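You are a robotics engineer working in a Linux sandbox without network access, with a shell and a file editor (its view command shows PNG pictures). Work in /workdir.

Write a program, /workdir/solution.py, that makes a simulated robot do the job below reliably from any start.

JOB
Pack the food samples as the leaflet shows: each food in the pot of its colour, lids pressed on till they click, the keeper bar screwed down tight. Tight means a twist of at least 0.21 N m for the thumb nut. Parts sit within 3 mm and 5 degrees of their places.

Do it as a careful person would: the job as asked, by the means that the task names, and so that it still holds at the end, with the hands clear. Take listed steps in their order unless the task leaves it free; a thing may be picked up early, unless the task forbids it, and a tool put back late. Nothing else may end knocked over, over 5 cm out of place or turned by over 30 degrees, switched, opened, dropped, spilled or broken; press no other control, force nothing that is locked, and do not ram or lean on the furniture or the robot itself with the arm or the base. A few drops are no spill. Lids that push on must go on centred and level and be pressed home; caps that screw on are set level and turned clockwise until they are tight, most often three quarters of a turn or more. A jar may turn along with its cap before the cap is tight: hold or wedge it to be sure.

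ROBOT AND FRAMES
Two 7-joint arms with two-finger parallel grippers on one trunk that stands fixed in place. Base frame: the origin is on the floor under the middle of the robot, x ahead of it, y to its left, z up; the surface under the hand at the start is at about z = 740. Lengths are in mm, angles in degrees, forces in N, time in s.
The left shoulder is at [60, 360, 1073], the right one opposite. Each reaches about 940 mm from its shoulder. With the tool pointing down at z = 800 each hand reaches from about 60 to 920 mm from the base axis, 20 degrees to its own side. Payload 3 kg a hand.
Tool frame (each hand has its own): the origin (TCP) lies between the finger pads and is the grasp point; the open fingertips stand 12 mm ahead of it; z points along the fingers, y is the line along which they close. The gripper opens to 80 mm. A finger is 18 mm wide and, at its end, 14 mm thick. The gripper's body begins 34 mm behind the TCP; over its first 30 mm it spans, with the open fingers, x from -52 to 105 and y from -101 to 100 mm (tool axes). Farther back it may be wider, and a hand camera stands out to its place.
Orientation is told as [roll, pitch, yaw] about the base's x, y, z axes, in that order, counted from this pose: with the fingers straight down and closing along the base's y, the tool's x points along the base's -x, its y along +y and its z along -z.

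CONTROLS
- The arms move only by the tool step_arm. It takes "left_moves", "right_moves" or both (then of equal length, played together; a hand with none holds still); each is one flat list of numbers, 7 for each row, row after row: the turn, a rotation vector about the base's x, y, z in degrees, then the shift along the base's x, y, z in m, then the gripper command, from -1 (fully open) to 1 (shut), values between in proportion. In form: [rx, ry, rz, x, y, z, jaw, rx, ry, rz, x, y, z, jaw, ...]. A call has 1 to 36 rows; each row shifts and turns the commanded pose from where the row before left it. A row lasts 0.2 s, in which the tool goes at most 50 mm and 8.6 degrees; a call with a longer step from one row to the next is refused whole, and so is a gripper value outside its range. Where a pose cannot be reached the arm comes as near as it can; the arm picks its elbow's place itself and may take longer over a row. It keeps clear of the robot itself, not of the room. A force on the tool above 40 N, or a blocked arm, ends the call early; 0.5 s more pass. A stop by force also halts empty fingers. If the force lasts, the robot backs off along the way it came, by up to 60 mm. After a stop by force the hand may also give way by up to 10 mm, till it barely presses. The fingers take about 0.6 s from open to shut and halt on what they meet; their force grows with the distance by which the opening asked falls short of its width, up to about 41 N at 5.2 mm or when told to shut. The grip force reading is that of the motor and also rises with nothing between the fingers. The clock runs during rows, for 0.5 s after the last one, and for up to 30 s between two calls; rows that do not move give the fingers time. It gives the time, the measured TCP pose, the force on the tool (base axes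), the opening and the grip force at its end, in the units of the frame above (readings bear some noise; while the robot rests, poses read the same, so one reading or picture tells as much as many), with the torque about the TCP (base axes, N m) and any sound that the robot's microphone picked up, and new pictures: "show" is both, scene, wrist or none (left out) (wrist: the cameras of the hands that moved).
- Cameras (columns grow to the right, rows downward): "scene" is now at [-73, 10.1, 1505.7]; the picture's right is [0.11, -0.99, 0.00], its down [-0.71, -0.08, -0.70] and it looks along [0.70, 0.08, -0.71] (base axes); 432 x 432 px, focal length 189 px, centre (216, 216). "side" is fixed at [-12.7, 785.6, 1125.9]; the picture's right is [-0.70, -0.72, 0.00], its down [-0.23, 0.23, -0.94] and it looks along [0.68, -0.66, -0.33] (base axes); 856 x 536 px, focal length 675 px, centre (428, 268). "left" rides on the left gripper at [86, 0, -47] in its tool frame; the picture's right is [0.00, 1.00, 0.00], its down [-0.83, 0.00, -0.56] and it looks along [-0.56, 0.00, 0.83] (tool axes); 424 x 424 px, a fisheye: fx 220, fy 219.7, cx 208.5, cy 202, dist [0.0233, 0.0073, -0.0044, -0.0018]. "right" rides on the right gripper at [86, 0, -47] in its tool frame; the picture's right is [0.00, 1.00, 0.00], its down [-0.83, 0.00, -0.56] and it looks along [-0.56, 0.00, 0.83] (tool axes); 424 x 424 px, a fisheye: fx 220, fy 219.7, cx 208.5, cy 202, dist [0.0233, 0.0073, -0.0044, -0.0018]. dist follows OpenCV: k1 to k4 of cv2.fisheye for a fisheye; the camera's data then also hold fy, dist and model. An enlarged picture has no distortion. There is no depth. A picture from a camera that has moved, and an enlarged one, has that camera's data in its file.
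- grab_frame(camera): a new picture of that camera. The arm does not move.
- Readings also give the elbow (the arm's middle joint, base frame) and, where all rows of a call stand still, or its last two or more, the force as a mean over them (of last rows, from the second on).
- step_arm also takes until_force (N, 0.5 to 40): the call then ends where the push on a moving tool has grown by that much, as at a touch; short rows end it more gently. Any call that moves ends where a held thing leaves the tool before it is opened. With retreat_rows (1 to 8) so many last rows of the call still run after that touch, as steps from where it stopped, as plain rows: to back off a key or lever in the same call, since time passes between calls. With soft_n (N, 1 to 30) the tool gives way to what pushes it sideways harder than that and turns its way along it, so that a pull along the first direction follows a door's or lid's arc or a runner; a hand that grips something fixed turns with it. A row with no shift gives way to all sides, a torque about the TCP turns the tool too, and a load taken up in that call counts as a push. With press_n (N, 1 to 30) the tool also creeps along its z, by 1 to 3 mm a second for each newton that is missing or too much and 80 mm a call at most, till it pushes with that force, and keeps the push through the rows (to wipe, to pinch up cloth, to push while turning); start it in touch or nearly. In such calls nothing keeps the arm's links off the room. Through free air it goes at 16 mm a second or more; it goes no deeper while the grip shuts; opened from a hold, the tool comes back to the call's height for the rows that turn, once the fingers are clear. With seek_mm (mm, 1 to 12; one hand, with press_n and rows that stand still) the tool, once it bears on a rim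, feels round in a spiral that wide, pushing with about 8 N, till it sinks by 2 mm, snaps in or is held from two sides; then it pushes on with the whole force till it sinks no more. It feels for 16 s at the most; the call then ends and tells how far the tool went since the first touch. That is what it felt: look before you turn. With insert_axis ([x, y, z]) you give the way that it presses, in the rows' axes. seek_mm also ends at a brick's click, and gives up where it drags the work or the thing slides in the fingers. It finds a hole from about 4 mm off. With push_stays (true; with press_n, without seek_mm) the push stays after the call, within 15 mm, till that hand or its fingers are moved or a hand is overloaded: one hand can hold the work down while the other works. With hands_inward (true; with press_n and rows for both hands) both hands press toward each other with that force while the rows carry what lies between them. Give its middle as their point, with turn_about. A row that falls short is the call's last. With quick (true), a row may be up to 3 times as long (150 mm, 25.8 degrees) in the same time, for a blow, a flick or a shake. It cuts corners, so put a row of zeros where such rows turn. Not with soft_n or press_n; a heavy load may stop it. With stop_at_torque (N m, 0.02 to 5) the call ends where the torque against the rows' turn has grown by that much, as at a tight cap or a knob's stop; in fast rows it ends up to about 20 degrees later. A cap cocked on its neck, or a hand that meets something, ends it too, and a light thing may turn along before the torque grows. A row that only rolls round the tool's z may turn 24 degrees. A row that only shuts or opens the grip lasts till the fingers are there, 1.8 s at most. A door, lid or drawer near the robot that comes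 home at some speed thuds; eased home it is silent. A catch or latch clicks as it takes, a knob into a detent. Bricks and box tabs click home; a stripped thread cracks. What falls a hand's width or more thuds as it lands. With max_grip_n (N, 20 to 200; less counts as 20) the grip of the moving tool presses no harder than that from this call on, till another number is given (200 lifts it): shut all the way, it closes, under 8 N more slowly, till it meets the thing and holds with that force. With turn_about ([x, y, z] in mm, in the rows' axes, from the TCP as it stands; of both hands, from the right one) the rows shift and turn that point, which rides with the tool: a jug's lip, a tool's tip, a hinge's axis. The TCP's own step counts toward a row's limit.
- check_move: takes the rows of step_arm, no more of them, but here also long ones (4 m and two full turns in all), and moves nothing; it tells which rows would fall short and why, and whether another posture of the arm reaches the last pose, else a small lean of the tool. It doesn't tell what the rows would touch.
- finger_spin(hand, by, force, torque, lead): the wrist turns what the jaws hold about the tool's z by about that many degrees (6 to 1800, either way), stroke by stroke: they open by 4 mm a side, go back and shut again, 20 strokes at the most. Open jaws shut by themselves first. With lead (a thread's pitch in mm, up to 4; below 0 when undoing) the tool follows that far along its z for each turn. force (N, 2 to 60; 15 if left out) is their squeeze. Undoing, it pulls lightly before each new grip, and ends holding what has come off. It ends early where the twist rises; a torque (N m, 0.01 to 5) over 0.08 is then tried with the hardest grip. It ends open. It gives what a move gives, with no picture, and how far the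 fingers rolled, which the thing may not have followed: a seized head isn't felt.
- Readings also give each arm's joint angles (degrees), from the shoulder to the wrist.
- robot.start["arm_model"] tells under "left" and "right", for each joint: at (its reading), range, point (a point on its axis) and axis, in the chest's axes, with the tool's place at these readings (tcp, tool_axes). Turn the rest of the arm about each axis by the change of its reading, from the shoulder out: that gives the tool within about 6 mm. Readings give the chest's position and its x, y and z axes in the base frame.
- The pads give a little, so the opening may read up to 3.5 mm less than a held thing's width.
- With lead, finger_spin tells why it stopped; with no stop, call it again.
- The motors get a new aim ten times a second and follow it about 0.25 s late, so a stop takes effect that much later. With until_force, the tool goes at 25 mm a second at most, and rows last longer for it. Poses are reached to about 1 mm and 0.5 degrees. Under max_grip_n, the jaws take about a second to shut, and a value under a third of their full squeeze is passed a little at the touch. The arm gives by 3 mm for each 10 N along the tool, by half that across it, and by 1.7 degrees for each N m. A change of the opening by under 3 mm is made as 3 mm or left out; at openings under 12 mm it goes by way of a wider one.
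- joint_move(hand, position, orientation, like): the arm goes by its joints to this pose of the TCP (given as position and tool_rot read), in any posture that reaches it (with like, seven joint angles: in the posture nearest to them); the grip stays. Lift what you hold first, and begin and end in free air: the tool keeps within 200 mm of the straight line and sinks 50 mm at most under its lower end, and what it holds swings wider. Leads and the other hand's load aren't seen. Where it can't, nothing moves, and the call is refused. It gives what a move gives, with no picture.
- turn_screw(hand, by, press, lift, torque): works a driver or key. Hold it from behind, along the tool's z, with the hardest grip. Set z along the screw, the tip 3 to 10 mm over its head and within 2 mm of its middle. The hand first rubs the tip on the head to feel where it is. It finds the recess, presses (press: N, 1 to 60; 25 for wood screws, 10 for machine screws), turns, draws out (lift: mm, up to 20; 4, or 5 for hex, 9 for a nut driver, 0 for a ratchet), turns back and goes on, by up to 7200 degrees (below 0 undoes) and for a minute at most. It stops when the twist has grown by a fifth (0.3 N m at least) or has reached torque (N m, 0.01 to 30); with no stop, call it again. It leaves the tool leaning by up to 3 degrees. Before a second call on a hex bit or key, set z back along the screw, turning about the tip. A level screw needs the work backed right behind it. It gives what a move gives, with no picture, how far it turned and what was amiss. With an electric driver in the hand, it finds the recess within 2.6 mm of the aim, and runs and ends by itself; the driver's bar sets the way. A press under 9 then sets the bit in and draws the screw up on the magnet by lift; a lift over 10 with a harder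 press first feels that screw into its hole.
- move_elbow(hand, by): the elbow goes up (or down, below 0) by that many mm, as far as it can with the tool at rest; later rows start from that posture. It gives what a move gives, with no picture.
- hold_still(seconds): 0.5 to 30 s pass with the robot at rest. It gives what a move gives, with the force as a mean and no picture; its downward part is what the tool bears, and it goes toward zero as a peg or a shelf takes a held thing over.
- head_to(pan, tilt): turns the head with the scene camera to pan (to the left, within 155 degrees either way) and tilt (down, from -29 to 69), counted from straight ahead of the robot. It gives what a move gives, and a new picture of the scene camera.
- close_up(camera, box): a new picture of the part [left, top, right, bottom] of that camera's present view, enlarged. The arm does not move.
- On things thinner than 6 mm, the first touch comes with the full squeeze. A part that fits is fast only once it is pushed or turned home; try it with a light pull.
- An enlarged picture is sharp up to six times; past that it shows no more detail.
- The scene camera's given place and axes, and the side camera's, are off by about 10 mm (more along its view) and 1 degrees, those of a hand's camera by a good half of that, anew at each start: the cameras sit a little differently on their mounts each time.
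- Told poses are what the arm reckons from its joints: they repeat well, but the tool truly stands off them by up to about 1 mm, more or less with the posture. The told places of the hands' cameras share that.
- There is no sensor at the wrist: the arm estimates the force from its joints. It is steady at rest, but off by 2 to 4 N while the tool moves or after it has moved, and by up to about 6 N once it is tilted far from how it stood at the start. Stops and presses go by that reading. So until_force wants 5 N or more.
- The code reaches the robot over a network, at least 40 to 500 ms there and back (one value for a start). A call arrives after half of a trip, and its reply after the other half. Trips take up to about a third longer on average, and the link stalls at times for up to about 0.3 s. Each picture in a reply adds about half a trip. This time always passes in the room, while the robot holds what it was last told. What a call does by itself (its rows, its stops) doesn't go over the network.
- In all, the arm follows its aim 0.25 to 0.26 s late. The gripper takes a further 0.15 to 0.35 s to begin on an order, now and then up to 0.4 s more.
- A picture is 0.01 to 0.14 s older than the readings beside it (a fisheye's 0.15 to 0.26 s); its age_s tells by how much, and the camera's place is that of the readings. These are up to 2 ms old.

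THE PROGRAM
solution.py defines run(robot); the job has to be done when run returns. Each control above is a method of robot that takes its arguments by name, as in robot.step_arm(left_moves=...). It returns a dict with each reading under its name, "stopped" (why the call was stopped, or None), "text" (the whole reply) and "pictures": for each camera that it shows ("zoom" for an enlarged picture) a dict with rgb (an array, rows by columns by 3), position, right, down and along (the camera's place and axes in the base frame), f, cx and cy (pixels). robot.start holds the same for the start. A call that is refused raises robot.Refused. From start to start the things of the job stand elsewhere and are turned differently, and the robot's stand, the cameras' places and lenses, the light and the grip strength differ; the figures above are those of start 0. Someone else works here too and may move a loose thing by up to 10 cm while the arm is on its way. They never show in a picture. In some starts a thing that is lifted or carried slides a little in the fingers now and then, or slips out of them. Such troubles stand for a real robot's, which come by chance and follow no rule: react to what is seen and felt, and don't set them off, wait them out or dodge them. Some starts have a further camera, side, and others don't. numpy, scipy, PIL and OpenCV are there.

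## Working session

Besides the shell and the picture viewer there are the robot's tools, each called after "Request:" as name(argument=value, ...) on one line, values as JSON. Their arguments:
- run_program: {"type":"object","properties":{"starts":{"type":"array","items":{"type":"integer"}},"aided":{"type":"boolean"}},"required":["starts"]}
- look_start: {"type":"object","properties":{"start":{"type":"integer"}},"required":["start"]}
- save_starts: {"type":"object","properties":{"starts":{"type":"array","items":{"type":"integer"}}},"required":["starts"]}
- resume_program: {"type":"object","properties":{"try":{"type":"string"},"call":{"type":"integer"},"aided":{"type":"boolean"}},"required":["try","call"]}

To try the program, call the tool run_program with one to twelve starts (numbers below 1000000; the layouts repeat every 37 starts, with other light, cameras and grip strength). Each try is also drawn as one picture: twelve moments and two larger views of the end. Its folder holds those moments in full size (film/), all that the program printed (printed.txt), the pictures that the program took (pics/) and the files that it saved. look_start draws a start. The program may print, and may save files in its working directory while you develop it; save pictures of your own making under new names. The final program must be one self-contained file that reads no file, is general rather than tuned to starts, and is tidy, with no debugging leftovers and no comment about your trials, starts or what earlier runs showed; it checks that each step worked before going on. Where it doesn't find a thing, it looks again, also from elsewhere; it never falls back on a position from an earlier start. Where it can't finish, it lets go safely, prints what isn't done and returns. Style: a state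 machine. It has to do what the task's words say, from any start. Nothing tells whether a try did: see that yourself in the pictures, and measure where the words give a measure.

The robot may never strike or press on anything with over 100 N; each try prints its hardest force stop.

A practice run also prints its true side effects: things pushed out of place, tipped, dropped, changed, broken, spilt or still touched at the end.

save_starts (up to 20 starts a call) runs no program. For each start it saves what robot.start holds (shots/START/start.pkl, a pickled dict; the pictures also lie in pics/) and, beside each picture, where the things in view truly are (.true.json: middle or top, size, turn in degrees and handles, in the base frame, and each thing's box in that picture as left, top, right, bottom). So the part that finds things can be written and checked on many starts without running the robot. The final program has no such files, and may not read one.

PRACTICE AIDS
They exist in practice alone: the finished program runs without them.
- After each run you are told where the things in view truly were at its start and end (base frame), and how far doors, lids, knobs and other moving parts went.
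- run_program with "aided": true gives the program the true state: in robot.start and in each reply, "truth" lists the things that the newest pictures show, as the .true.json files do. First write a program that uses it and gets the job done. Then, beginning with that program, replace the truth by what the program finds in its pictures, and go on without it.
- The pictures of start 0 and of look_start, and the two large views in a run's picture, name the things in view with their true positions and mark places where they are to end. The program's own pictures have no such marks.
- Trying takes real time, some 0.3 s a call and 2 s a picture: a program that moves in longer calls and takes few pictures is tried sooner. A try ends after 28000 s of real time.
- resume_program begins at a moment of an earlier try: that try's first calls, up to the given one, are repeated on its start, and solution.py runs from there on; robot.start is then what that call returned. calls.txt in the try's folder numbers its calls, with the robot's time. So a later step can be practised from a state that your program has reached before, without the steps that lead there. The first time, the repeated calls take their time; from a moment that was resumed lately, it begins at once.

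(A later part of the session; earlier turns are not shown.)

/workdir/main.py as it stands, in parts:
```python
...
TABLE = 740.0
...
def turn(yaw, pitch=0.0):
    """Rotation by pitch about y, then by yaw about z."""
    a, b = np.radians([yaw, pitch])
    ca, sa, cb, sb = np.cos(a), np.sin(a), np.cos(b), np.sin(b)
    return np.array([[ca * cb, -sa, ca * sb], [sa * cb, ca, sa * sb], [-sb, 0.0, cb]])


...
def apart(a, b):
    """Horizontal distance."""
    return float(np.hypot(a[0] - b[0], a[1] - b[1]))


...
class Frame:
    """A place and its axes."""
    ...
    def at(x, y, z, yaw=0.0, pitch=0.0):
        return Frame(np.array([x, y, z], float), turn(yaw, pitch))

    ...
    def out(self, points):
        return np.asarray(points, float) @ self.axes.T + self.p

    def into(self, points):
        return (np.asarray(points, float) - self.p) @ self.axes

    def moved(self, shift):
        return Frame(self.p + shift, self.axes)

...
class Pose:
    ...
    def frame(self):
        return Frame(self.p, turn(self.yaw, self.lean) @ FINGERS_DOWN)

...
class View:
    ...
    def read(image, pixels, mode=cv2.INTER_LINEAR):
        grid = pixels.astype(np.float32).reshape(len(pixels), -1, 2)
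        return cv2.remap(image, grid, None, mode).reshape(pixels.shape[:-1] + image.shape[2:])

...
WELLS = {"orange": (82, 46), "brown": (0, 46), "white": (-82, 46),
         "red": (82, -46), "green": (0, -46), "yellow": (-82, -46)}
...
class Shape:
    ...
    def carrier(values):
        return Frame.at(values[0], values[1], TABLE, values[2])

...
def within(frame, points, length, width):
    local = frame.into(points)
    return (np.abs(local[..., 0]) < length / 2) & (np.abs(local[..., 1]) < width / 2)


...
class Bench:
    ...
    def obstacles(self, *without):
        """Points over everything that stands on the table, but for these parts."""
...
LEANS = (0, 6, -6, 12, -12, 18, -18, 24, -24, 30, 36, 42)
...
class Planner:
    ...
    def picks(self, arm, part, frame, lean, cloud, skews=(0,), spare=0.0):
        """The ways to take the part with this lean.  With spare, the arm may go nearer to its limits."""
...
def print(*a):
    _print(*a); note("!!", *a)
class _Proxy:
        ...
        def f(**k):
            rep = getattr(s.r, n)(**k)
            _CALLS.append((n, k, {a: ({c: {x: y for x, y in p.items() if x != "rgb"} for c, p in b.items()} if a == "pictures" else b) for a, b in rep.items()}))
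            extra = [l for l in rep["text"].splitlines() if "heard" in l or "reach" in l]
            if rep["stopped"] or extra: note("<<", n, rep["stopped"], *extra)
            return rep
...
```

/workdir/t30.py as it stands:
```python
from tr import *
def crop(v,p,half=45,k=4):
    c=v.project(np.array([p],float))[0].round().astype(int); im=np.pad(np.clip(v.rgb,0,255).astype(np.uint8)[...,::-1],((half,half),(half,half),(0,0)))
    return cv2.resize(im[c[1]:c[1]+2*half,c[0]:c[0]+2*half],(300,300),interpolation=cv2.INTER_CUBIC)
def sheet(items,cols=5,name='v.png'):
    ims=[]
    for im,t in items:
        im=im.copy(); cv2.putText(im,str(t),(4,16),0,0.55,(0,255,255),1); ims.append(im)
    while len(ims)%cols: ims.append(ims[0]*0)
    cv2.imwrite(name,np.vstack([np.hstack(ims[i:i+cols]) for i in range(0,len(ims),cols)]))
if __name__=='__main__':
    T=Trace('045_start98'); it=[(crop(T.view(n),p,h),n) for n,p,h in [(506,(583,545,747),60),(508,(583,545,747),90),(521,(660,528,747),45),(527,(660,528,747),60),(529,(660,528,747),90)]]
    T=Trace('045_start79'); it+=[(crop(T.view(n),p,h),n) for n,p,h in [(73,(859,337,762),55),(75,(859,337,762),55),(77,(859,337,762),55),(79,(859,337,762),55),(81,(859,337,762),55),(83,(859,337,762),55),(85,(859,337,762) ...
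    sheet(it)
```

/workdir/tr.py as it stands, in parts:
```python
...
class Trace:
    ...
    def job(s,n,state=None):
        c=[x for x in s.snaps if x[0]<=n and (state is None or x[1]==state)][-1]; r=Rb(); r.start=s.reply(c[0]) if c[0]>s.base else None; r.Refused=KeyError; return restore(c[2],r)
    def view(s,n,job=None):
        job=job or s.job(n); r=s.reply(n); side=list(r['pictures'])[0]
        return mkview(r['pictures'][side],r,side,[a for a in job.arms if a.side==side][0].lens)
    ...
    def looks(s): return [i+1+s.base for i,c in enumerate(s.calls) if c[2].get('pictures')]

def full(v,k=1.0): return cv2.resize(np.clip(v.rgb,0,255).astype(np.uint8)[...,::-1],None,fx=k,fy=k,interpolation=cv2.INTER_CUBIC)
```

Request:
run_program(starts=[149,150,151,157,158,159,160,162,163,164,165,167])

```text
start 149: the program ran to its end; ended at 552 s after 252 calls; force stops 0; side effects: none; picture: runs/053_start149/film.png
truly, at the start (base frame, mm): sample carrier middle [771.0, 69.0, 782.0], turned -92.0 degrees; white sample pot middle [792.0, 422.0, 762.0], turned 133.0 degrees; rice ball middle [592.0, -320.0, 756.0], turned -72.0 degrees; brown sample pot middle [574.0, 201.0, 762.0], turned -14.0 degrees; chicken bite middle [657.0, -243.0, 755.0], turned -58.0 degrees; orange sample pot middle [904.0, 464.0, 762.0], turned -111.0 degrees; carrot round middle [582.0, -176.0, 755.0], turned -86.0 degrees; yellow sample pot middle [915.0, 281.0, 762.0], turned 106.0 degrees; small corn round middle [587.0, -248.0, 754.0], turned -79.0 degrees; green sample pot middle [676.0, 497.0, 762.0], turned 120.0 degrees; chayote cube middle [652.0, -171.0, 755.0], turned -65.0 degrees; red sample pot middle [619.0, 12.0, 762.0], turned -145.0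 degrees; watermelon cube middle [662.0, -315.0, 755.0], turned -51.0 degrees; keeper bar middle [816.0, -201.0, 757.0], turned -105.0 degrees; pot lid middle [634.0, 289.0, 747.0], turned -109.0 degrees; pot lid middle [732.0, 265.0, 747.0], turned -163.0 degrees
truly, at the end (base frame, mm): sample carrier middle [771.0, 69.0, 782.0], turned -92.0 degrees; white sample pot middle [819.0, 149.0, 769.0], turned 162.0 degrees; rice ball middle [592.0, -320.0, 756.0], turned -72.0 degrees; brown sample pot middle [816.0, 68.0, 769.0], turned -22.0 degrees; chicken bite middle [657.0, -243.0, 755.0], turned -58.0 degrees; orange sample pot middle [814.0, -15.0, 769.0], turned -119.0 degrees; carrot round middle [582.0, -176.0, 755.0], turned -86.0 degrees; yellow sample pot middle [975.0, 266.0, 762.0], turned 103.0 degrees; small corn round middle [587.0, -248.0, 754.0], turned -79.0 degrees; green sample pot middle [724.0, 71.0, 769.0], turned 108.0 degrees; chayote cube middle [652.0, -171.0, 755.0], turned -65.0 degrees; red sample pot middle [721.0, -11.0, 769.0], turned -147.0 degrees; watermelon cube middle [662.0, -315.0, 755.0], turned -51.0 degrees; keeper bar middle [816.0, -201.0, 757.0], turned -105.0 degrees; pot lid middle [634.0, 289.0, 747.0], turned -109.0 degrees; pot lid middle [732.0, 265.0, 747.0], turned -163.0 degrees
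grasp: the yellow pot is not where it was
approach: no arm can bring the yellow pot to its place
approach: no arm can bring the yellow pot to its place
approach: no arm can bring the yellow pot to its place
approach: no arm can bring the yellow pot to its place
approach: no arm can bring the yellow pot to its place
approach: no arm can bring the yellow pot to its place
approach: no arm can bring the yellow pot to its place
approach: no arm can bring the yellow pot to its place
not done: yellow pot, orange food, brown food, white food, red food, green food, yellow food, orange lid, brown lid, white lid, red lid, green lid, yellow lid, bar, nut

start 150: the program ran to its end; ended at 1212 s after 638 calls; force stops 0; side effects: none; picture: runs/053_start150/film.png
truly, at the start (base frame, mm): sample carrier middle [624.0, 103.0, 782.0], turned -91.0 degrees; white sample pot middle [731.0, 303.0, 762.0], turned 9.0 degrees; rice ball middle [512.0, -239.0, 756.0], turned -80.0 degrees; brown sample pot middle [649.0, 273.0, 762.0], turned -86.0 degrees; chicken bite middle [587.0, -172.0, 755.0], turned -66.0 degrees; orange sample pot middle [915.0, 422.0, 762.0], turned 87.0 degrees; carrot round middle [523.0, -95.0, 755.0], turned -94.0 degrees; yellow sample pot middle [702.0, 461.0, 762.0], turned -14.0 degrees; small corn round middle [518.0, -167.0, 754.0], turned -87.0 degrees; green sample pot middle [670.0, 604.0, 762.0], turned -176.0 degrees; chayote cube middle [593.0, -100.0, 755.0], turned -73.0 degrees; red sample pot middle [730.0, 380.0, 762.0], turned -96.0 degrees; watermelon cube middle [582.0, -244.0, 755.0], turned -59.0 degrees; keeper bar middle [719.0, -154.0, 757.0], turned -84.0 degrees; pot lid middle [480.0, 496.0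, 747.0], turned -111.0 degrees; pot lid middle [466.0, 328.0, 747.0], turned -88.0 degrees
truly, at the end (base frame, mm): sample carrier middle [624.0, 103.0, 782.0], turned -91.0 degrees; white sample pot middle [670.0, 184.0, 769.0], turned -8.0 degrees; rice ball middle [665.0, 185.0, 763.0], turned -94.0 degrees; brown sample pot middle [669.0, 102.0, 770.0], turned -112.0 degrees; chicken bite middle [670.0, 106.0, 763.0], turned -87.0 degrees; orange sample pot middle [667.0, 20.0, 770.0], turned 71.0 degrees; carrot round middle [668.0, 22.0, 762.0], turned -93.0 degrees; yellow sample pot middle [580.0, 185.0, 770.0], turned -15.0 degrees; small corn round middle [580.0, 185.0, 762.0], turned -77.0 degrees; green sample pot middle [578.0, 104.0, 770.0], turned 22.0 degrees; chayote cube middle [576.0, 103.0, 762.0], turned -91.0 degrees; red sample pot middle [577.0, 21.0, 770.0], turned -82.0 degrees; watermelon cube middle [575.0, 22.0, 763.0], turned -91.0 degrees; keeper bar middle [624.0, 102.0, 801.0], turned -91.0 degrees; pot lid middle [581.0, 185.0, 790.0], turned -126.0 degrees; pot lid middle [670.0, 184.0, 789.0], turned -60.0 degrees

start 151: the program ran to its end; ended at 1303 s after 677 calls; force stops 0; side effects: none; picture: runs/053_start151/film.png
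truly, at the start (base frame, mm): sample carrier middle [703.0, 127.0, 782.0], turned -85.0 degrees; white sample pot middle [895.0, 534.0, 762.0], turned -75.0 degrees; rice ball middle [571.0, -280.0, 756.0], turned -77.0 degrees; brown sample pot middle [607.0, 519.0, 762.0], turned 85.0 degrees; chicken bite middle [642.0, -209.0, 755.0], turned -63.0 degrees; orange sample pot middle [757.0, 573.0, 762.0], turned 118.0 degrees; carrot round middle [573.0, -136.0, 755.0], turned -91.0 degrees; yellow sample pot middle [732.0, 352.0, 762.0], turned -87.0 degrees; small corn round middle [572.0, -208.0, 754.0], turned -84.0 degrees; green sample pot middle [940.0, 427.0, 762.0], turned 139.0 degrees; chayote cube middle [643.0, -137.0, 755.0], turned -70.0 degrees; red sample pot middle [743.0, 436.0, 762.0], turned 39.0 degrees; watermelon cube middle [641.0, -281.0, 755.0], turned -56.0 degrees; keeper bar middle [827.0, -145.0, 757.0], turned -81.0 degrees; pot lid middle [524.0, 598.0, 747.0], turned -149.0 degrees; pot lid middle [503.0, 432.0, 747.0], turned -161.0 degrees
truly, at the end (base frame, mm): sample carrier middle [703.0, 127.0, 782.0], turned -85.0 degrees; white sample pot middle [741.0, 212.0, 770.0], turned -53.0 degrees; rice ball middle [744.0, 217.0, 765.0], turned -71.0 degrees; brown sample pot middle [749.0, 131.0, 770.0], turned 85.0 degrees; chicken bite middle [749.0, 132.0, 763.0], turned -24.0 degrees; orange sample pot middle [756.0, 49.0, 770.0], turned 118.0 degrees; carrot round middle [757.0, 48.0, 762.0], turned -89.0 degrees; yellow sample pot middle [651.0, 205.0, 769.0], turned -81.0 degrees; small corn round middle [651.0, 206.0, 761.0], turned -83.0 degrees; green sample pot middle [657.0, 122.0, 769.0], turned 153.0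 degrees; chayote cube middle [655.0, 123.0, 762.0], turned -86.0 degrees; red sample pot middle [665.0, 42.0, 769.0], turned 27.0 degrees; watermelon cube middle [663.0, 43.0, 762.0], turned -86.0 degrees; keeper bar middle [704.0, 127.0, 801.0], turned -86.0 degrees; pot lid middle [651.0, 205.0, 789.0], turned -158.0 degrees; pot lid middle [658.0, 122.0, 789.0], turned 169.0 degrees
grasp: the lid is not where it was

start 157: the program ran to its end; ended at 1526 s after 802 calls; force stops 0; side effects: none; picture: runs/053_start157/film.png
truly, at the start (base frame, mm): sample carrier middle [580.0, 0.0, 782.0], turned -90.0 degrees; white sample pot middle [618.0, 422.0, 762.0], turned 139.0 degrees; rice ball middle [417.0, -372.0, 756.0], turned -63.0 degrees; brown sample pot middle [409.0, -57.0, 762.0], turned 21.0 degrees; chicken bite middle [469.0, -285.0, 755.0], turned -49.0 degrees; orange sample pot middle [651.0, 209.0, 762.0], turned -150.0 degrees; carrot round middle [384.0, -231.0, 755.0], turned -77.0 degrees; yellow sample pot middle [648.0, 313.0, 762.0], turned -18.0 degrees; small corn round middle [401.0, -301.0, 754.0], turned -70.0 degrees; green sample pot middle [510.0, 557.0, 762.0], turned 49.0 degrees; chayote cube middle [452.0, -215.0, 755.0], turned -56.0 degrees; red sample pot middle [568.0, 344.0, 762.0], turned -89.0 degrees; watermelon cube middle [485.0, -355.0, 755.0], turned -42.0 degrees; keeper bar middle [635.0, -258.0, 757.0], turned -67.0 degrees; pot lid middle [326.0, 396.0, 747.0], turned -135.0 degrees; pot lid middle [381.0, 52.0, 747.0], turned -144.0 degrees
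truly, at the end (base frame, mm): sample carrier middle [581.0, -2.0, 782.0], turned -90.0 degrees; white sample pot middle [627.0, 79.0, 769.0], turned 169.0 degrees; rice ball middle [623.0, 81.0, 763.0], turned -53.0 degrees; brown sample pot middle [628.0, -3.0, 769.0], turned 42.0 degrees; chicken bite middle [627.0, 1.0, 762.0], turned -97.0 degrees; orange sample pot middle [625.0, -85.0, 770.0], turned -163.0 degrees; carrot round middle [626.0, -85.0, 762.0], turned -78.0 degrees; yellow sample pot middle [536.0, 80.0, 770.0], turned -15.0 degrees; small corn round middle [537.0, 83.0, 762.0], turned -63.0 degrees; green sample pot middle [536.0, -1.0, 769.0], turned -111.0 degrees; chayote cube middle [532.0, -2.0, 762.0], turned 0.0 degrees; red sample pot middle [535.0, -83.0, 769.0], turned -90.0 degrees; watermelon cube middle [533.0, -84.0, 762.0], turned 0.0 degrees; keeper bar middle [581.0, -2.0, 801.0], turned -91.0 degrees; pot lid middle [536.0, -1.0, 790.0], turned -136.0 degrees; pot lid middle [625.0, -85.0, 790.0], turned -145.0 degrees
carry: the left hand has lost what it held
seat: the brown pot does not come to rest in its place
grasp: the left hand has lost what it held

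start 158: the program ran to its end; ended at 1252 s after 594 calls; force stops 0; side effects: none; picture: runs/053_start158/film.png
truly, at the start (base frame, mm): sample carrier middle [617.0, 171.0, 782.0], turned 86.0 degrees; white sample pot middle [789.0, 451.0, 762.0], turned 165.0 degrees; rice ball middle [525.0, -187.0, 756.0], turned -65.0 degrees; brown sample pot middle [583.0, 375.0, 762.0], turned -45.0 degrees; chicken bite middle [580.0, -102.0, 755.0], turned -51.0 degrees; orange sample pot middle [667.0, 658.0, 762.0], turned 176.0 degrees; carrot round middle [497.0, -45.0, 755.0], turned -79.0 degrees; yellow sample pot middle [708.0, 388.0, 762.0], turned -62.0 degrees; small corn round middle [511.0, -116.0, 754.0], turned -72.0 degrees; green sample pot middle [666.0, 555.0, 762.0], turned -24.0 degrees; chayote cube middle [566.0, -32.0, 755.0], turned -58.0 degrees; red sample pot middle [457.0, 160.0, 762.0], turned 90.0 degrees; watermelon cube middle [593.0, -173.0, 755.0], turned -44.0 degrees; keeper bar middle [756.0, -113.0, 757.0], turned -89.0 degrees; pot lid middle [551.0, 641.0, 747.0], turned 91.0 degrees; pot lid middle [440.0, 237.0, 747.0], turned 11.0 degrees
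truly, at the end (base frame, mm): sample carrier middle [618.0, 173.0, 782.0], turned 86.0 degrees; white sample pot middle [566.0, 95.0, 769.0], turned -167.0 degrees; rice ball middle [562.0, 95.0, 763.0], turned -61.0 degrees; brown sample pot middle [572.0, 177.0, 769.0], turned -45.0 degrees; chicken bite middle [570.0, 177.0, 762.0], turned -99.0 degrees; orange sample pot middle [579.0, 258.0, 769.0], turned 176.0 degrees; carrot round middle [578.0, 258.0, 762.0], turned -73.0 degrees; yellow sample pot middle [657.0, 87.0, 770.0], turned -65.0 degrees; small corn round middle [656.0, 87.0, 762.0], turned -66.0 degrees; green sample pot middle [663.0, 168.0, 770.0], turned -48.0 degrees; chayote cube middle [660.0, 170.0, 762.0], turned -94.0 degrees; red sample pot middle [670.0, 250.0, 770.0], turned 86.0 degrees; watermelon cube middle [668.0, 249.0, 763.0], turned -5.0 degrees; keeper bar middle [618.0, 173.0, 801.0], turned -95.0 degrees; pot lid middle [657.0, 87.0, 790.0], turned 42.0 degrees; pot lid middle [579.0, 258.0, 790.0], turned 3.0 degrees

start 159: the program ran to its end; ended at 1511 s after 712 calls; force stops 0; side effects: none; picture: runs/053_start159/film.png
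truly, at the start (base frame, mm): sample carrier middle [607.0, 144.0, 782.0], turned -86.0 degrees; white sample pot middle [647.0, 515.0, 762.0], turned 39.0 degrees; rice ball middle [465.0, -251.0, 756.0], turned -74.0 degrees; brown sample pot middle [691.0, 364.0, 762.0], turned 35.0 degrees; chicken bite middle [533.0, -176.0, 755.0], turned -60.0 degrees; orange sample pot middle [512.0, 450.0, 762.0], turned -132.0 degrees; carrot round middle [460.0, -107.0, 755.0], turned -88.0 degrees; yellow sample pot middle [556.0, 335.0, 762.0], turned 149.0 degrees; small corn round middle [463.0, -179.0, 754.0], turned -81.0 degrees; green sample pot middle [792.0, 497.0, 762.0], turned -100.0 degrees; chayote cube middle [530.0, -104.0, 755.0], turned -67.0 degrees; red sample pot middle [594.0, 433.0, 762.0], turned -98.0 degrees; watermelon cube middle [535.0, -248.0, 755.0], turned -53.0 degrees; keeper bar middle [772.0, -156.0, 757.0], turned -106.0 degrees; pot lid middle [488.0, 667.0, 747.0], turned 82.0 degrees; pot lid middle [446.0, 235.0, 747.0], turned -149.0 degrees
truly, at the end (base frame, mm): sample carrier middle [606.0, 142.0, 782.0], turned -86.0 degrees; white sample pot middle [645.0, 227.0, 769.0], turned 57.0 degrees; rice ball middle [643.0, 227.0, 763.0], turned -81.0 degrees; brown sample pot middle [652.0, 145.0, 770.0], turned 47.0 degrees; chicken bite middle [652.0, 145.0, 763.0], turned -89.0 degrees; orange sample pot middle [656.0, 62.0, 770.0], turned -144.0 degrees; carrot round middle [656.0, 63.0, 762.0], turned -79.0 degrees; yellow sample pot middle [555.0, 220.0, 769.0], turned 152.0 degrees; small corn round middle [554.0, 219.0, 761.0], turned -76.0 degrees; green sample pot middle [560.0, 138.0, 769.0], turned 119.0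 degrees; chayote cube middle [560.0, 138.0, 762.0], turned -86.0 degrees; red sample pot middle [567.0, 56.0, 769.0], turned -19.0 degrees; watermelon cube middle [565.0, 56.0, 762.0], turned -87.0 degrees; keeper bar middle [606.0, 141.0, 801.0], turned -87.0 degrees; pot lid middle [555.0, 220.0, 790.0], turned 70.0 degrees; pot lid middle [652.0, 145.0, 790.0], turned -148.0 degrees
grasp: the left hand has lost what it held
grasp: the red pot is not where it was
grasp: the left hand has lost what it held
approach: the rice is not where it was

start 160: the program ran to its end; ended at 1309 s after 668 calls; force stops 0; side effects: none; picture: runs/053_start160/film.png
truly, at the start (base frame, mm): sample carrier middle [682.0, 58.0, 782.0], turned -89.0 degrees; white sample pot middle [815.0, 307.0, 762.0], turned 96.0 degrees; rice ball middle [518.0, -289.0, 756.0], turned -80.0 degrees; brown sample pot middle [729.0, 260.0, 762.0], turned 162.0 degrees; chicken bite middle [593.0, -222.0, 755.0], turned -66.0 degrees; orange sample pot middle [937.0, 364.0, 762.0], turned -88.0 degrees; carrot round middle [528.0, -145.0, 755.0], turned -94.0 degrees; yellow sample pot middle [830.0, 165.0, 762.0], turned 70.0 degrees; small corn round middle [523.0, -217.0, 754.0], turned -87.0 degrees; green sample pot middle [623.0, 431.0, 762.0], turned -53.0 degrees; chayote cube middle [598.0, -150.0, 755.0], turned -73.0 degrees; red sample pot middle [728.0, 361.0, 762.0], turned 92.0 degrees; watermelon cube middle [588.0, -294.0, 755.0], turned -59.0 degrees; keeper bar middle [748.0, -221.0, 757.0], turned -74.0 degrees; pot lid middle [519.0, 317.0, 747.0], turned 34.0 degrees; pot lid middle [772.0, 480.0, 747.0], turned -140.0 degrees
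truly, at the end (base frame, mm): sample carrier middle [682.0, 57.0, 782.0], turned -89.0 degrees; white sample pot middle [727.0, 139.0, 770.0], turned 129.0 degrees; rice ball middle [721.0, 137.0, 763.0], turned -90.0 degrees; brown sample pot middle [729.0, 58.0, 769.0], turned 159.0 degrees; chicken bite middle [730.0, 57.0, 762.0], turned -88.0 degrees; orange sample pot middle [729.0, -24.0, 769.0], turned -45.0 degrees; carrot round middle [729.0, -25.0, 762.0], turned -88.0 degrees; yellow sample pot middle [635.0, 137.0, 769.0], turned 65.0 degrees; small corn round middle [635.0, 135.0, 761.0], turned -83.0 degrees; green sample pot middle [637.0, 57.0, 769.0], turned 148.0 degrees; chayote cube middle [636.0, 56.0, 762.0], turned -90.0 degrees; red sample pot middle [638.0, -26.0, 769.0], turned 93.0 degrees; watermelon cube middle [636.0, -27.0, 762.0], turned -89.0 degrees; keeper bar middle [683.0, 56.0, 801.0], turned -89.0 degrees; pot lid middle [726.0, 139.0, 790.0], turned 66.0 degrees; pot lid middle [637.0, 57.0, 789.0], turned -173.0 degrees

start 162: the program ran to its end; ended at 1412 s after 714 calls; force stops 0; side effects: none; picture: runs/053_start162/film.png
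truly, at the start (base frame, mm): sample carrier middle [610.0, 128.0, 782.0], turned -104.0 degrees; white sample pot middle [703.0, 374.0, 762.0], turned 29.0 degrees; rice ball middle [458.0, -274.0, 756.0], turned -69.0 degrees; brown sample pot middle [697.0, 513.0, 762.0], turned 130.0 degrees; chicken bite middle [519.0, -194.0, 755.0], turned -55.0 degrees; orange sample pot middle [791.0, 580.0, 762.0], turned 174.0 degrees; carrot round middle [441.0, -131.0, 755.0], turned -83.0 degrees; yellow sample pot middle [617.0, 334.0, 762.0], turned 4.0 degrees; small corn round middle [450.0, -202.0, 754.0], turned -76.0 degrees; green sample pot middle [609.0, 445.0, 762.0], turned -176.0 degrees; chayote cube middle [510.0, -122.0, 755.0], turned -62.0 degrees; red sample pot middle [525.0, 438.0, 762.0], turned 174.0 degrees; watermelon cube middle [528.0, -265.0, 755.0], turned -48.0 degrees; keeper bar middle [711.0, -152.0, 757.0], turned -89.0 degrees; pot lid middle [437.0, 629.0, 747.0], turned -23.0 degrees; pot lid middle [428.0, 366.0, 747.0], turned -105.0 degrees
truly, at the end (base frame, mm): sample carrier middle [609.0, 126.0, 782.0], turned -105.0 degrees; white sample pot middle [674.0, 192.0, 769.0], turned 42.0 degrees; rice ball middle [673.0, 193.0, 763.0], turned -67.0 degrees; brown sample pot middle [652.0, 114.0, 769.0], turned 129.0 degrees; chicken bite middle [651.0, 116.0, 762.0], turned -107.0 degrees; orange sample pot middle [631.0, 35.0, 770.0], turned 116.0 degrees; carrot round middle [629.0, 33.0, 762.0], turned -87.0 degrees; yellow sample pot middle [586.0, 217.0, 770.0], turned -26.0 degrees; small corn round middle [585.0, 218.0, 762.0], turned -75.0 degrees; green sample pot middle [563.0, 137.0, 770.0], turned -176.0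 degrees; chayote cube middle [564.0, 137.0, 762.0], turned -16.0 degrees; red sample pot middle [543.0, 59.0, 770.0], turned 148.0 degrees; watermelon cube middle [542.0, 60.0, 763.0], turned -16.0 degrees; keeper bar middle [608.0, 125.0, 801.0], turned -106.0 degrees; pot lid middle [587.0, 217.0, 790.0], turned -65.0 degrees; pot lid middle [544.0, 59.0, 790.0], turned -105.0 degrees
grasp: the left hand has lost what it held
approach: the rice is not where it was
grasp: the left hand has lost what it held

start 163: the program ran to its end; ended at 1303 s after 648 calls; force stops 0; side effects: none; picture: runs/053_start163/film.png
truly, at the start (base frame, mm): sample carrier middle [600.0, 112.0, 782.0], turned -82.0 degrees; white sample pot middle [766.0, 500.0, 762.0], turned -70.0 degrees; rice ball middle [473.0, -269.0, 756.0], turned -78.0 degrees; brown sample pot middle [589.0, 320.0, 762.0], turned -96.0 degrees; chicken bite middle [546.0, -200.0, 755.0], turned -64.0 degrees; orange sample pot middle [776.0, 380.0, 762.0], turned 51.0 degrees; carrot round middle [479.0, -125.0, 755.0], turned -92.0 degrees; yellow sample pot middle [689.0, 376.0, 762.0], turned 120.0 degrees; small corn round middle [476.0, -197.0, 754.0], turned -85.0 degrees; green sample pot middle [568.0, 530.0, 762.0], turned 79.0 degrees; chayote cube middle [549.0, -128.0, 755.0], turned -71.0 degrees; red sample pot middle [396.0, 425.0, 762.0], turned -52.0 degrees; watermelon cube middle [543.0, -272.0, 755.0], turned -57.0 degrees; keeper bar middle [657.0, -193.0, 757.0], turned -88.0 degrees; pot lid middle [423.0, 545.0, 747.0], turned 24.0 degrees; pot lid middle [411.0, 153.0, 747.0], turned -71.0 degrees
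truly, at the end (base frame, mm): sample carrier middle [601.0, 111.0, 782.0], turned -82.0 degrees; white sample pot middle [636.0, 198.0, 769.0], turned -48.0 degrees; rice ball middle [630.0, 198.0, 763.0], turned -91.0 degrees; brown sample pot middle [647.0, 117.0, 769.0], turned -94.0 degrees; chicken bite middle [647.0, 118.0, 762.0], turned -80.0 degrees; orange sample pot middle [656.0, 36.0, 769.0], turned 41.0 degrees; carrot round middle [658.0, 38.0, 762.0], turned -92.0 degrees; yellow sample pot middle [546.0, 185.0, 770.0], turned 111.0 degrees; small corn round middle [547.0, 184.0, 762.0], turned -84.0 degrees; green sample pot middle [556.0, 103.0, 770.0], turned -90.0 degrees; chayote cube middle [554.0, 105.0, 762.0], turned 6.0 degrees; red sample pot middle [567.0, 23.0, 770.0], turned -59.0 degrees; watermelon cube middle [568.0, 25.0, 763.0], turned -82.0 degrees; keeper bar middle [601.0, 110.0, 801.0], turned -83.0 degrees; pot lid middle [556.0, 104.0, 790.0], turned 22.0 degrees; pot lid middle [656.0, 36.0, 789.0], turned -75.0 degrees
approach: the rice is not where it was

start 164: the program ran to its end; ended at 1295 s after 600 calls; force stops 0; side effects: none; picture: runs/053_start164/film.png
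truly, at the start (base frame, mm): sample carrier middle [596.0, 48.0, 782.0], turned -105.0 degrees; white sample pot middle [746.0, 303.0, 762.0], turned -140.0 degrees; rice ball middle [429.0, -325.0, 756.0], turned -84.0 degrees; brown sample pot middle [642.0, 254.0, 762.0], turned 62.0 degrees; chicken bite middle [508.0, -263.0, 755.0], turned -70.0 degrees; orange sample pot middle [604.0, 515.0, 762.0], turned -95.0 degrees; carrot round middle [449.0, -182.0, 755.0], turned -98.0 degrees; yellow sample pot middle [823.0, 427.0, 762.0], turned 144.0 degrees; small corn round middle [439.0, -253.0, 754.0], turned -91.0 degrees; green sample pot middle [733.0, 454.0, 762.0], turned -12.0 degrees; chayote cube middle [518.0, -191.0, 755.0], turned -77.0 degrees; red sample pot middle [639.0, 392.0, 762.0], turned 179.0 degrees; watermelon cube middle [499.0, -334.0, 755.0], turned -63.0 degrees; keeper bar middle [661.0, -231.0, 757.0], turned -95.0 degrees; pot lid middle [382.0, 435.0, 747.0], turned -32.0 degrees; pot lid middle [478.0, 497.0, 747.0], turned -2.0 degrees
truly, at the end (base frame, mm): sample carrier middle [596.0, 48.0, 782.0], turned -105.0 degrees; white sample pot middle [663.0, 115.0, 770.0], turned -126.0 degrees; rice ball middle [665.0, 112.0, 764.0], turned -81.0 degrees; brown sample pot middle [639.0, 36.0, 770.0], turned 56.0 degrees; chicken bite middle [638.0, 35.0, 763.0], turned -106.0 degrees; orange sample pot middle [617.0, -44.0, 770.0], turned -100.0 degrees; carrot round middle [617.0, -43.0, 762.0], turned -104.0 degrees; yellow sample pot middle [574.0, 138.0, 770.0], turned 128.0 degrees; small corn round middle [573.0, 138.0, 762.0], turned -82.0 degrees; green sample pot middle [551.0, 59.0, 769.0], turned -37.0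 degrees; chayote cube middle [551.0, 60.0, 762.0], turned -15.0 degrees; red sample pot middle [529.0, -20.0, 769.0], turned 174.0 degrees; watermelon cube middle [529.0, -20.0, 762.0], turned -15.0 degrees; keeper bar middle [595.0, 48.0, 801.0], turned -106.0 degrees; pot lid middle [552.0, 59.0, 790.0], turned -27.0 degrees; pot lid middle [574.0, 138.0, 790.0], turned -47.0 degrees

start 165: the program ran to its end; ended at 1139 s after 585 calls; force stops 0; side effects: none; picture: runs/053_start165/film.png
truly, at the start (base frame, mm): sample carrier middle [614.0, 136.0, 782.0], turned -92.0 degrees; white sample pot middle [723.0, 457.0, 762.0], turned -24.0 degrees; rice ball middle [456.0, -250.0, 756.0], turned -75.0 degrees; brown sample pot middle [428.0, 120.0, 762.0], turned 31.0 degrees; chicken bite middle [524.0, -176.0, 755.0], turned -61.0 degrees; orange sample pot middle [503.0, 552.0, 762.0], turned 125.0 degrees; carrot round middle [452.0, -105.0, 755.0], turned -89.0 degrees; yellow sample pot middle [693.0, 334.0, 762.0], turned -90.0 degrees; small corn round middle [454.0, -177.0, 754.0], turned -82.0 degrees; green sample pot middle [662.0, 584.0, 762.0], turned 71.0 degrees; chayote cube middle [522.0, -104.0, 755.0], turned -68.0 degrees; red sample pot middle [613.0, 458.0, 762.0], turned 163.0 degrees; watermelon cube middle [526.0, -248.0, 755.0], turned -54.0 degrees; keeper bar middle [666.0, -198.0, 757.0], turned -82.0 degrees; pot lid middle [401.0, 593.0, 747.0], turned 51.0 degrees; pot lid middle [428.0, 405.0, 747.0], turned 45.0 degrees
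truly, at the end (base frame, mm): sample carrier middle [614.0, 137.0, 782.0], turned -93.0 degrees; white sample pot middle [664.0, 216.0, 770.0], turned 5.0 degrees; rice ball middle [667.0, 221.0, 765.0], turned -97.0 degrees; brown sample pot middle [661.0, 134.0, 770.0], turned 39.0 degrees; chicken bite middle [661.0, 134.0, 763.0], turned -94.0 degrees; orange sample pot middle [655.0, 54.0, 770.0], turned 120.0 degrees; carrot round middle [657.0, 58.0, 762.0], turned -90.0 degrees; yellow sample pot middle [572.0, 220.0, 770.0], turned -105.0 degrees; small corn round middle [572.0, 218.0, 762.0], turned -72.0 degrees; green sample pot middle [568.0, 139.0, 770.0], turned 47.0 degrees; chayote cube middle [566.0, 139.0, 762.0], turned -94.0 degrees; red sample pot middle [564.0, 56.0, 769.0], turned 144.0 degrees; watermelon cube middle [563.0, 57.0, 763.0], turned -93.0 degrees; keeper bar middle [614.0, 137.0, 801.0], turned -93.0 degrees; pot lid middle [572.0, 220.0, 790.0], turned 31.0 degrees; pot lid middle [569.0, 139.0, 790.0], turned 21.0 degrees

start 167: the program ran to its end; ended at 1234 s after 663 calls; force stops 0; side effects: none; picture: runs/053_start167/film.png
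truly, at the start (base frame, mm): sample carrier middle [662.0, 136.0, 782.0], turned -89.0 degrees; white sample pot middle [680.0, 642.0, 762.0], turned 141.0 degrees; rice ball middle [499.0, -233.0, 756.0], turned -80.0 degrees; brown sample pot middle [808.0, 400.0, 762.0], turned 57.0 degrees; chicken bite middle [574.0, -165.0, 755.0], turned -66.0 degrees; orange sample pot middle [621.0, 532.0, 762.0], turned -41.0 degrees; carrot round middle [509.0, -89.0, 755.0], turned -94.0 degrees; yellow sample pot middle [727.0, 464.0, 762.0], turned -19.0 degrees; small corn round middle [504.0, -161.0, 754.0], turned -87.0 degrees; green sample pot middle [527.0, 632.0, 762.0], turned -63.0 degrees; chayote cube middle [579.0, -93.0, 755.0], turned -73.0 degrees; red sample pot middle [636.0, 434.0, 762.0], turned -78.0 degrees; watermelon cube middle [569.0, -237.0, 755.0], turned -59.0 degrees; keeper bar middle [721.0, -142.0, 757.0], turned -86.0 degrees; pot lid middle [484.0, 325.0, 747.0], turned 13.0 degrees; pot lid middle [702.0, 321.0, 747.0], turned 110.0 degrees
truly, at the end (base frame, mm): sample carrier middle [660.0, 134.0, 782.0], turned -89.0 degrees; white sample pot middle [704.0, 216.0, 769.0], turned 100.0 degrees; rice ball middle [700.0, 218.0, 763.0], turned -91.0 degrees; brown sample pot middle [705.0, 135.0, 770.0], turned 53.0 degrees; chicken bite middle [704.0, 131.0, 763.0], turned -84.0 degrees; orange sample pot middle [706.0, 53.0, 770.0], turned -47.0 degrees; carrot round middle [705.0, 54.0, 762.0], turned -89.0 degrees; yellow sample pot middle [614.0, 216.0, 769.0], turned -33.0 degrees; small corn round middle [613.0, 211.0, 761.0], turned -90.0 degrees; green sample pot middle [614.0, 135.0, 769.0], turned -83.0 degrees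; chayote cube middle [612.0, 135.0, 762.0], turned -89.0 degrees; red sample pot middle [616.0, 52.0, 769.0], turned -93.0 degrees; watermelon cube middle [616.0, 55.0, 762.0], turned -90.0 degrees; keeper bar middle [660.0, 135.0, 801.0], turned -90.0 degrees; pot lid middle [616.0, 52.0, 789.0], turned 12.0 degrees; pot lid middle [705.0, 135.0, 790.0], turned 150.0 degrees
grasp: the white pot is not where it was
grasp: the left hand has lost what it held
grasp: the left hand has lost what it held
```

```bash
cd /workdir && cat t11.py; cat > t42.py <<'E'
import glob,re,numpy as np
for d in sorted(glob.glob('runs/0*_start*')):
    try: L=open(d+'/log.txt').read().splitlines()
    except: continue
    if not L or not L[0].startswith('[0]'): continue
    last={}; lost=set()
    for i,l in enumerate(L):
        m=re.match(r'\s*\[(\d+)\] sight (.*?) \[(.*?)\] \[(.*?)\] (\S+) (True|False)',l)
        if not m: continue
        p=np.array(m[3].split(),float); dp=np.array(m[4].split(),float)
        if m[6]=='False': last.setdefault(m[2],p-dp)
        elif m[2] in last:
            q=last.pop(m[2]); 
            if 15<np.hypot(*(p-q)[:2])<130: print(d[5:],m[2],q[:2].round(),p[:2].round(),round(np.hypot(*(p-q)[:2])),'sh %.0f'%np.hypot(p[0]-60,abs(p[1])-360))
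E
python3 t42.py; python3 - <<'E'
from t30 import *
T=Trace('053_start149'); n=[n for n,s,_ in T.snaps if s=='APPROACH'][-2]; j=T.job(n,'APPROACH'); p=j.part; B=j.bench; a=j.arms[1]
print([(n,s) for n,s,_ in T.snaps][-42:-28])
print(n,p.frame.p,B.leaflet.p,B.leaflet.yaw,B.leaflet.into(p.frame.p),a.shoulder,apart(a.shoulder,p.frame.p))
L=[k for k in T.looks() if k<=n][-3:]; sheet([(full(T.view(k,j)),k) for k in L],3)
E
grep -n "^POT" -A2 src/d_shapes.py
```

```text
from off import *
NM={'carrot round':'orange','chicken bite':'brown','rice ball':'white','watermelon cube':'red','chayote cube':'green','small corn round':'yellow'}
class R: pass
for s in (map(int,sys.argv[1:]) if sys.argv[1:] else range(37)):
    r=R(); r.start=pickle.load(open(f'shots/{s}/start.pkl','rb')); arms=[Arm(r,'left'),Arm(r,'right')]
    B=Bench([a.shoulder for a in arms]); T=truth(s); k=0; t0=time.time()
    for t in T:
        n=t['name']; F=Frame.at(*t['centre'][:2],t['foot_top_z'][0],t['yaw'])
        if n=='sample carrier': B.carrier=F
        elif 'sample pot' in n: B.pots[n.split()[0]].frame=F
        elif n in NM: B.foods[NM[n]].frame=F
        elif 'bar' in n: B.bar.frame=F
        elif 'lid' in n and k<6: B.lids[k].frame=F; k+=1
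    B.tray=Frame.at(*np.mean([f.frame.p for f in B.foods.values()],0)[:2],740,B.foods['orange'].frame.yaw)
    hull=cv2.convexHull(np.array([p.frame.p[:2] for p in B.parts if p.frame],np.float32)); B.spots=[(s,50) for s in lattice(np.arange(300,950,32),np.arange(-500,750,32),[740]) if cv2.pointPolygonTest(hull,(s[0],s[1]),False)>=0]
    B.stand=B.bar.frame; P=Planner(B,arms); out=[]; l0=B.lids[0].frame
    steps=[(B.pots[c],(*WELLS[c],7),[]) for c in WELLS]+[(B.foods[c],(*WELLS[c],45),[B.pots[c]]) for c in WELLS]+[(B.lids[i],(*WELLS[c],43),[B.pots[c]]) for i,c in enumerate(WELLS)]+[(B.bar,(0,0,56),B.lids),(B.nut,(0,0,66),[B.bar])]
    for part,at,ben in steps:
        if part.kind!="bar" and os.environ.get("BAR"): part.frame=B.carrier@Frame.at(*at).moved([0,0,-34*(part.kind=="food")]); part.seated=True; continue
        if part.frame is None: part.frame=Frame.at(*l0.p)
        seat=B.carrier@Frame.at(*at); txt=''
        for i in range(3):
            pl=P.plan(part,seat,ben)
            if pl is None: txt+='NONE'; break
            txt+=pl.arm.side[0]+(str(pl.pick.lean) if pl.pick.lean else '')
            txt+="(%d)"%wrap(pl.pick.yaw-part.frame.yaw,180) if part.kind=="bar" else ""
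            if pl.stop is None: break
            txt+=str(pl.stop.p[:2])+"%d"%pl.stop.yaw
            part.frame=pl.stop; txt+='>'
        part.frame=seat if part.kind!='food' else seat.moved([0,0,-34]); part.seated=True; out.append(txt)
    print(s,' '.join(out[:6]),'|',' '.join(out[6:12]),'|',' '.join(out[12:18]),'|',*out[18:],'%.0fs'%(time.time()-t0))
014_start5 orange pot [759. 559.] [797. 479.] 89 sh 746
025_start11 orange pot [512. 450.] [467. 479.] 53 sh 424
025_start17 yellow pot [693. 334.] [684. 432.] 99 sh 628
025_start4 orange pot [619. 238.] [643. 146.] 95 sh 621
025_start6 red pot [555. 205.] [593. 241.] 52 sh 547
025_start9 white pot [618. 422.] [695. 419.] 77 sh 638
034_start48 red pot [595. 433.] [644. 398.] 60 sh 585
034_start61 red pot [720. 460.] [728. 538.] 79 sh 691
034_start64 orange pot [571. 490.] [569. 505.] 15 sh 530
034_start72 red pot [796. 384.] [724. 418.] 80 sh 666
040_start19 yellow pot [727. 464.] [713. 513.] 51 sh 671
040_start22 lid [696. 358.] [725. 305.] 60 sh 667
040_start29 thumb nut [527.  86.] [539. 176.] 92 sh 513
040_start31 lid [468. 213.] [477. 258.] 46 sh 429
040_start32 white pot [644. 541.] [675. 460.] 87 sh 623
045_start119 yellow pot [510.  26.] [495. -23.] 52 sh 550
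045_start36 orange pot [831. 606.] [867. 544.] 72 sh 828
045_start74 thumb nut [530. -22.] [ 541. -106.] 85 sh 544
045_start81 orange pot [798. 356.] [728. 287.] 99 sh 672
053_start151 lid [525. 598.] [495. 508.] 95 sh 459
053_start159 red pot [594. 433.] [664. 502.] 99 sh 621
053_start163 rice [ 560. -295.] [ 474. -269.] 89 sh 424
053_start167 white pot [681. 642.] [634. 617.] 53 sh 629
[(129, 'CHOOSE'), (129, 'APPROACH'), (133, 'GRASP'), (141, 'CARRY'), (143, 'SEAT'), (153, 'CHECK'), (154, 'CHOOSE'), (154, 'APPROACH'), (156, 'GRASP'), (158, 'RECOVER'), (161, 'CHOOSE'), (161, 'SEARCH'), (181, 'APPROACH'), (181, 'RECOVER')]
241 [974.76 264.77 740.  ] [932.   8. 740.] -8.0 [  6.61 260.23   0.  ] [  59.8  359.9 1073. ] 919.8928715015726
99:POT = Shape(lathe((24.9, 1), (24.9, 43.2)), ring_edge(21.5, 45, 40), np.vstack([ring(7, 45, 6), ring(15, 45, 14)]))
100-LID = Shape(lathe((28.6, 0.8), (28.6, 12.2)), ring_edge(21, 12.2, 40), ring(24.8, 13, 24),
101-            under=np.vstack([ring_edge(20.7, 10.8, 40), ring_edge(25.6, 1.0, 12)]))
```

View /workdir/v.png

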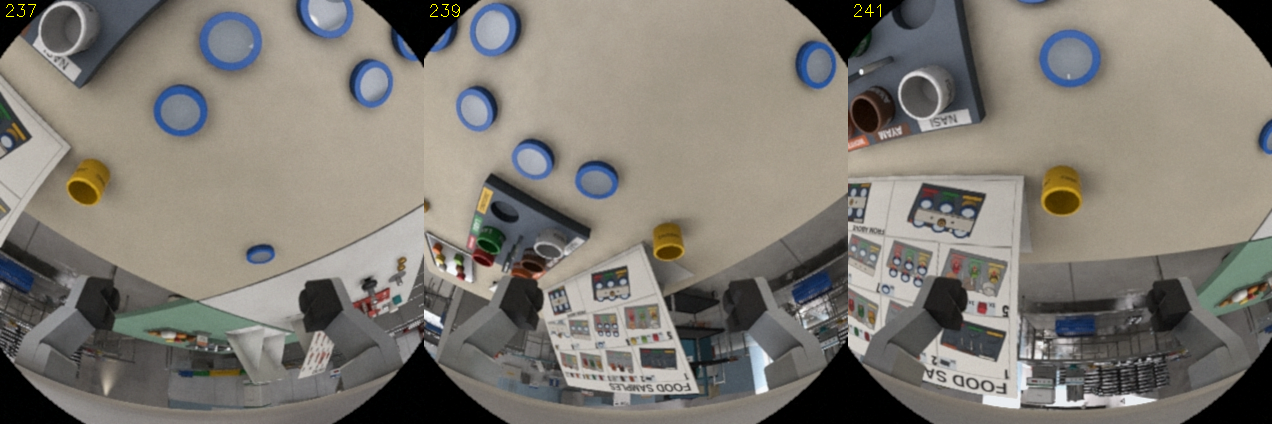

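```bash
cd /workdir && cat > t43.py <<'E'
from t30 import *
from multiprocessing import Pool
def one(d):
    rng=np.random.default_rng(1); out=[]; tot={}
    T=Trace(d[5:]); n=[n for n,s,_ in T.snaps if s=='CHOOSE'][0]; j=T.job(n,'CHOOSE'); B=j.bench; P=j.planner
    for p in list(B.pots.values())+B.lids+[B.nut]:
        if not p.frame: continue
        f0=p.frame
        for k in range(40):
            a=rng.uniform(0,360); r=rng.uniform(50,100); f=f0.moved(r*turn(a)[:,0]); p.frame=f
            cl=B.obstacles(p); low=cl[cl[:,2]<TABLE+60]
            if np.hypot(*(low-f.p)[:,:2].T).min()<p.radius+12 or within(B.leaflet@Frame.at(100,0,0),f.p,200,420): continue
            tot[p.kind]=tot.get(p.kind,0)+1
            if not any(P.picks(arm,p,f,lean,cl,(0,3,6,9,12),11.0) for lean in ([36,42,30,24,0] if f.p[0]>800 else LEANS) for arm in j.arms[::-1]):
                out.append((d[5:],p.name,f.p[:2].round(),round(min(apart(f.p,s) for s in B.shoulders)),B.leaflet.into(f.p)[:2].round()))
        p.frame=B.carrier@Frame.at(*WELLS.get(p.colour,(0,0)),7)
    return out,tot
if __name__=='__main__':
    R=Pool(4).map(one,sorted(glob.glob('runs/045_start*')+glob.glob('runs/053_start*')))
    O=[o for r in R for o in r[0]]; pickle.dump(O,open('far.pkl','wb'))
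    for k in ('pot','lid','nut'):
        o=[x for x in O if k in x[1]]; print(k,len(o),sum(r[1].get(k,0) for r in R),sorted(x[3] for x in o))
    for x in O:
        if x[3]<897: print(x)
E
nproc; time python3 t43.py
```

```text
2
Still running in the background as job /tmp/bash_jobs.1000/581c465a081d (pid 5154).
```

```bash
cat /tmp/bash_jobs.1000/581c465a081d/stdout | sed 's/array//g' | cut -c1-1200 | head -50
```

```text
2
pot 96 3670 [758, 812, 820, 858, 875, 882, 889, 889, 896, 899, 900, 901, 902, 903, 903, 903, 903, 904, 904, 904, 904, 904, 904, 905, 905, 905, 906, 907, 908, 908, 908, 909, 909, 909, 910, 910, 910, 911, 911, 912, 912, 912, 913, 913, 914, 915, 915, 915, 915, 916, 916, 917, 917, 917, 918, 918, 919, 920, 920, 921, 923, 924, 924, 924, 925, 925, 925, 927, 927, 927, 927, 928, 929, 930, 931, 932, 933, 934, 934, 935, 935, 936, 941, 942, 944, 944, 946, 947, 948, 950, 951, 953, 954, 956, 962, 962]
lid 31 4405 [894, 896, 899, 900, 903, 905, 907, 912, 914, 915, 915, 915, 916, 922, 925, 929, 935, 936, 937, 941, 945, 946, 946, 951, 955, 958, 959, 963, 964, 967, 969]
nut 0 726 []
('045_start119', 'lid', ([952., 421.]), 894, ([ 80., 340.]))
('045_start74', 'lid', ([954., 305.]), 896, ([114., 363.]))
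('045_start78', 'red pot', ([934., 242.]), 882, ([129., 295.]))
('045_start78', 'red pot', ([929., 256.]), 875, ([123., 309.]))
('045_start80', 'yellow pot', ([802., 208.]), 758, ([ 81., 262.]))
('053_start150', 'orange pot', ([949., 362.]), 889, ([149., 266.]))
('053_start150', 'orange pot', ([918., 347.]), 858, ([115., 256.]))
('053_start150', 'orange pot', ([957., 360.]), 896, ([156., 263.]))
('053_start150', 'orange pot', ([880., 342.]), 820, ([ 77., 258.]))
('053_start150', 'orange pot', ([949., 369.]), 889, ([150., 273.]))
('053_start150', 'orange pot', ([872., 339.]), 812, ([ 69., 255.]))
```

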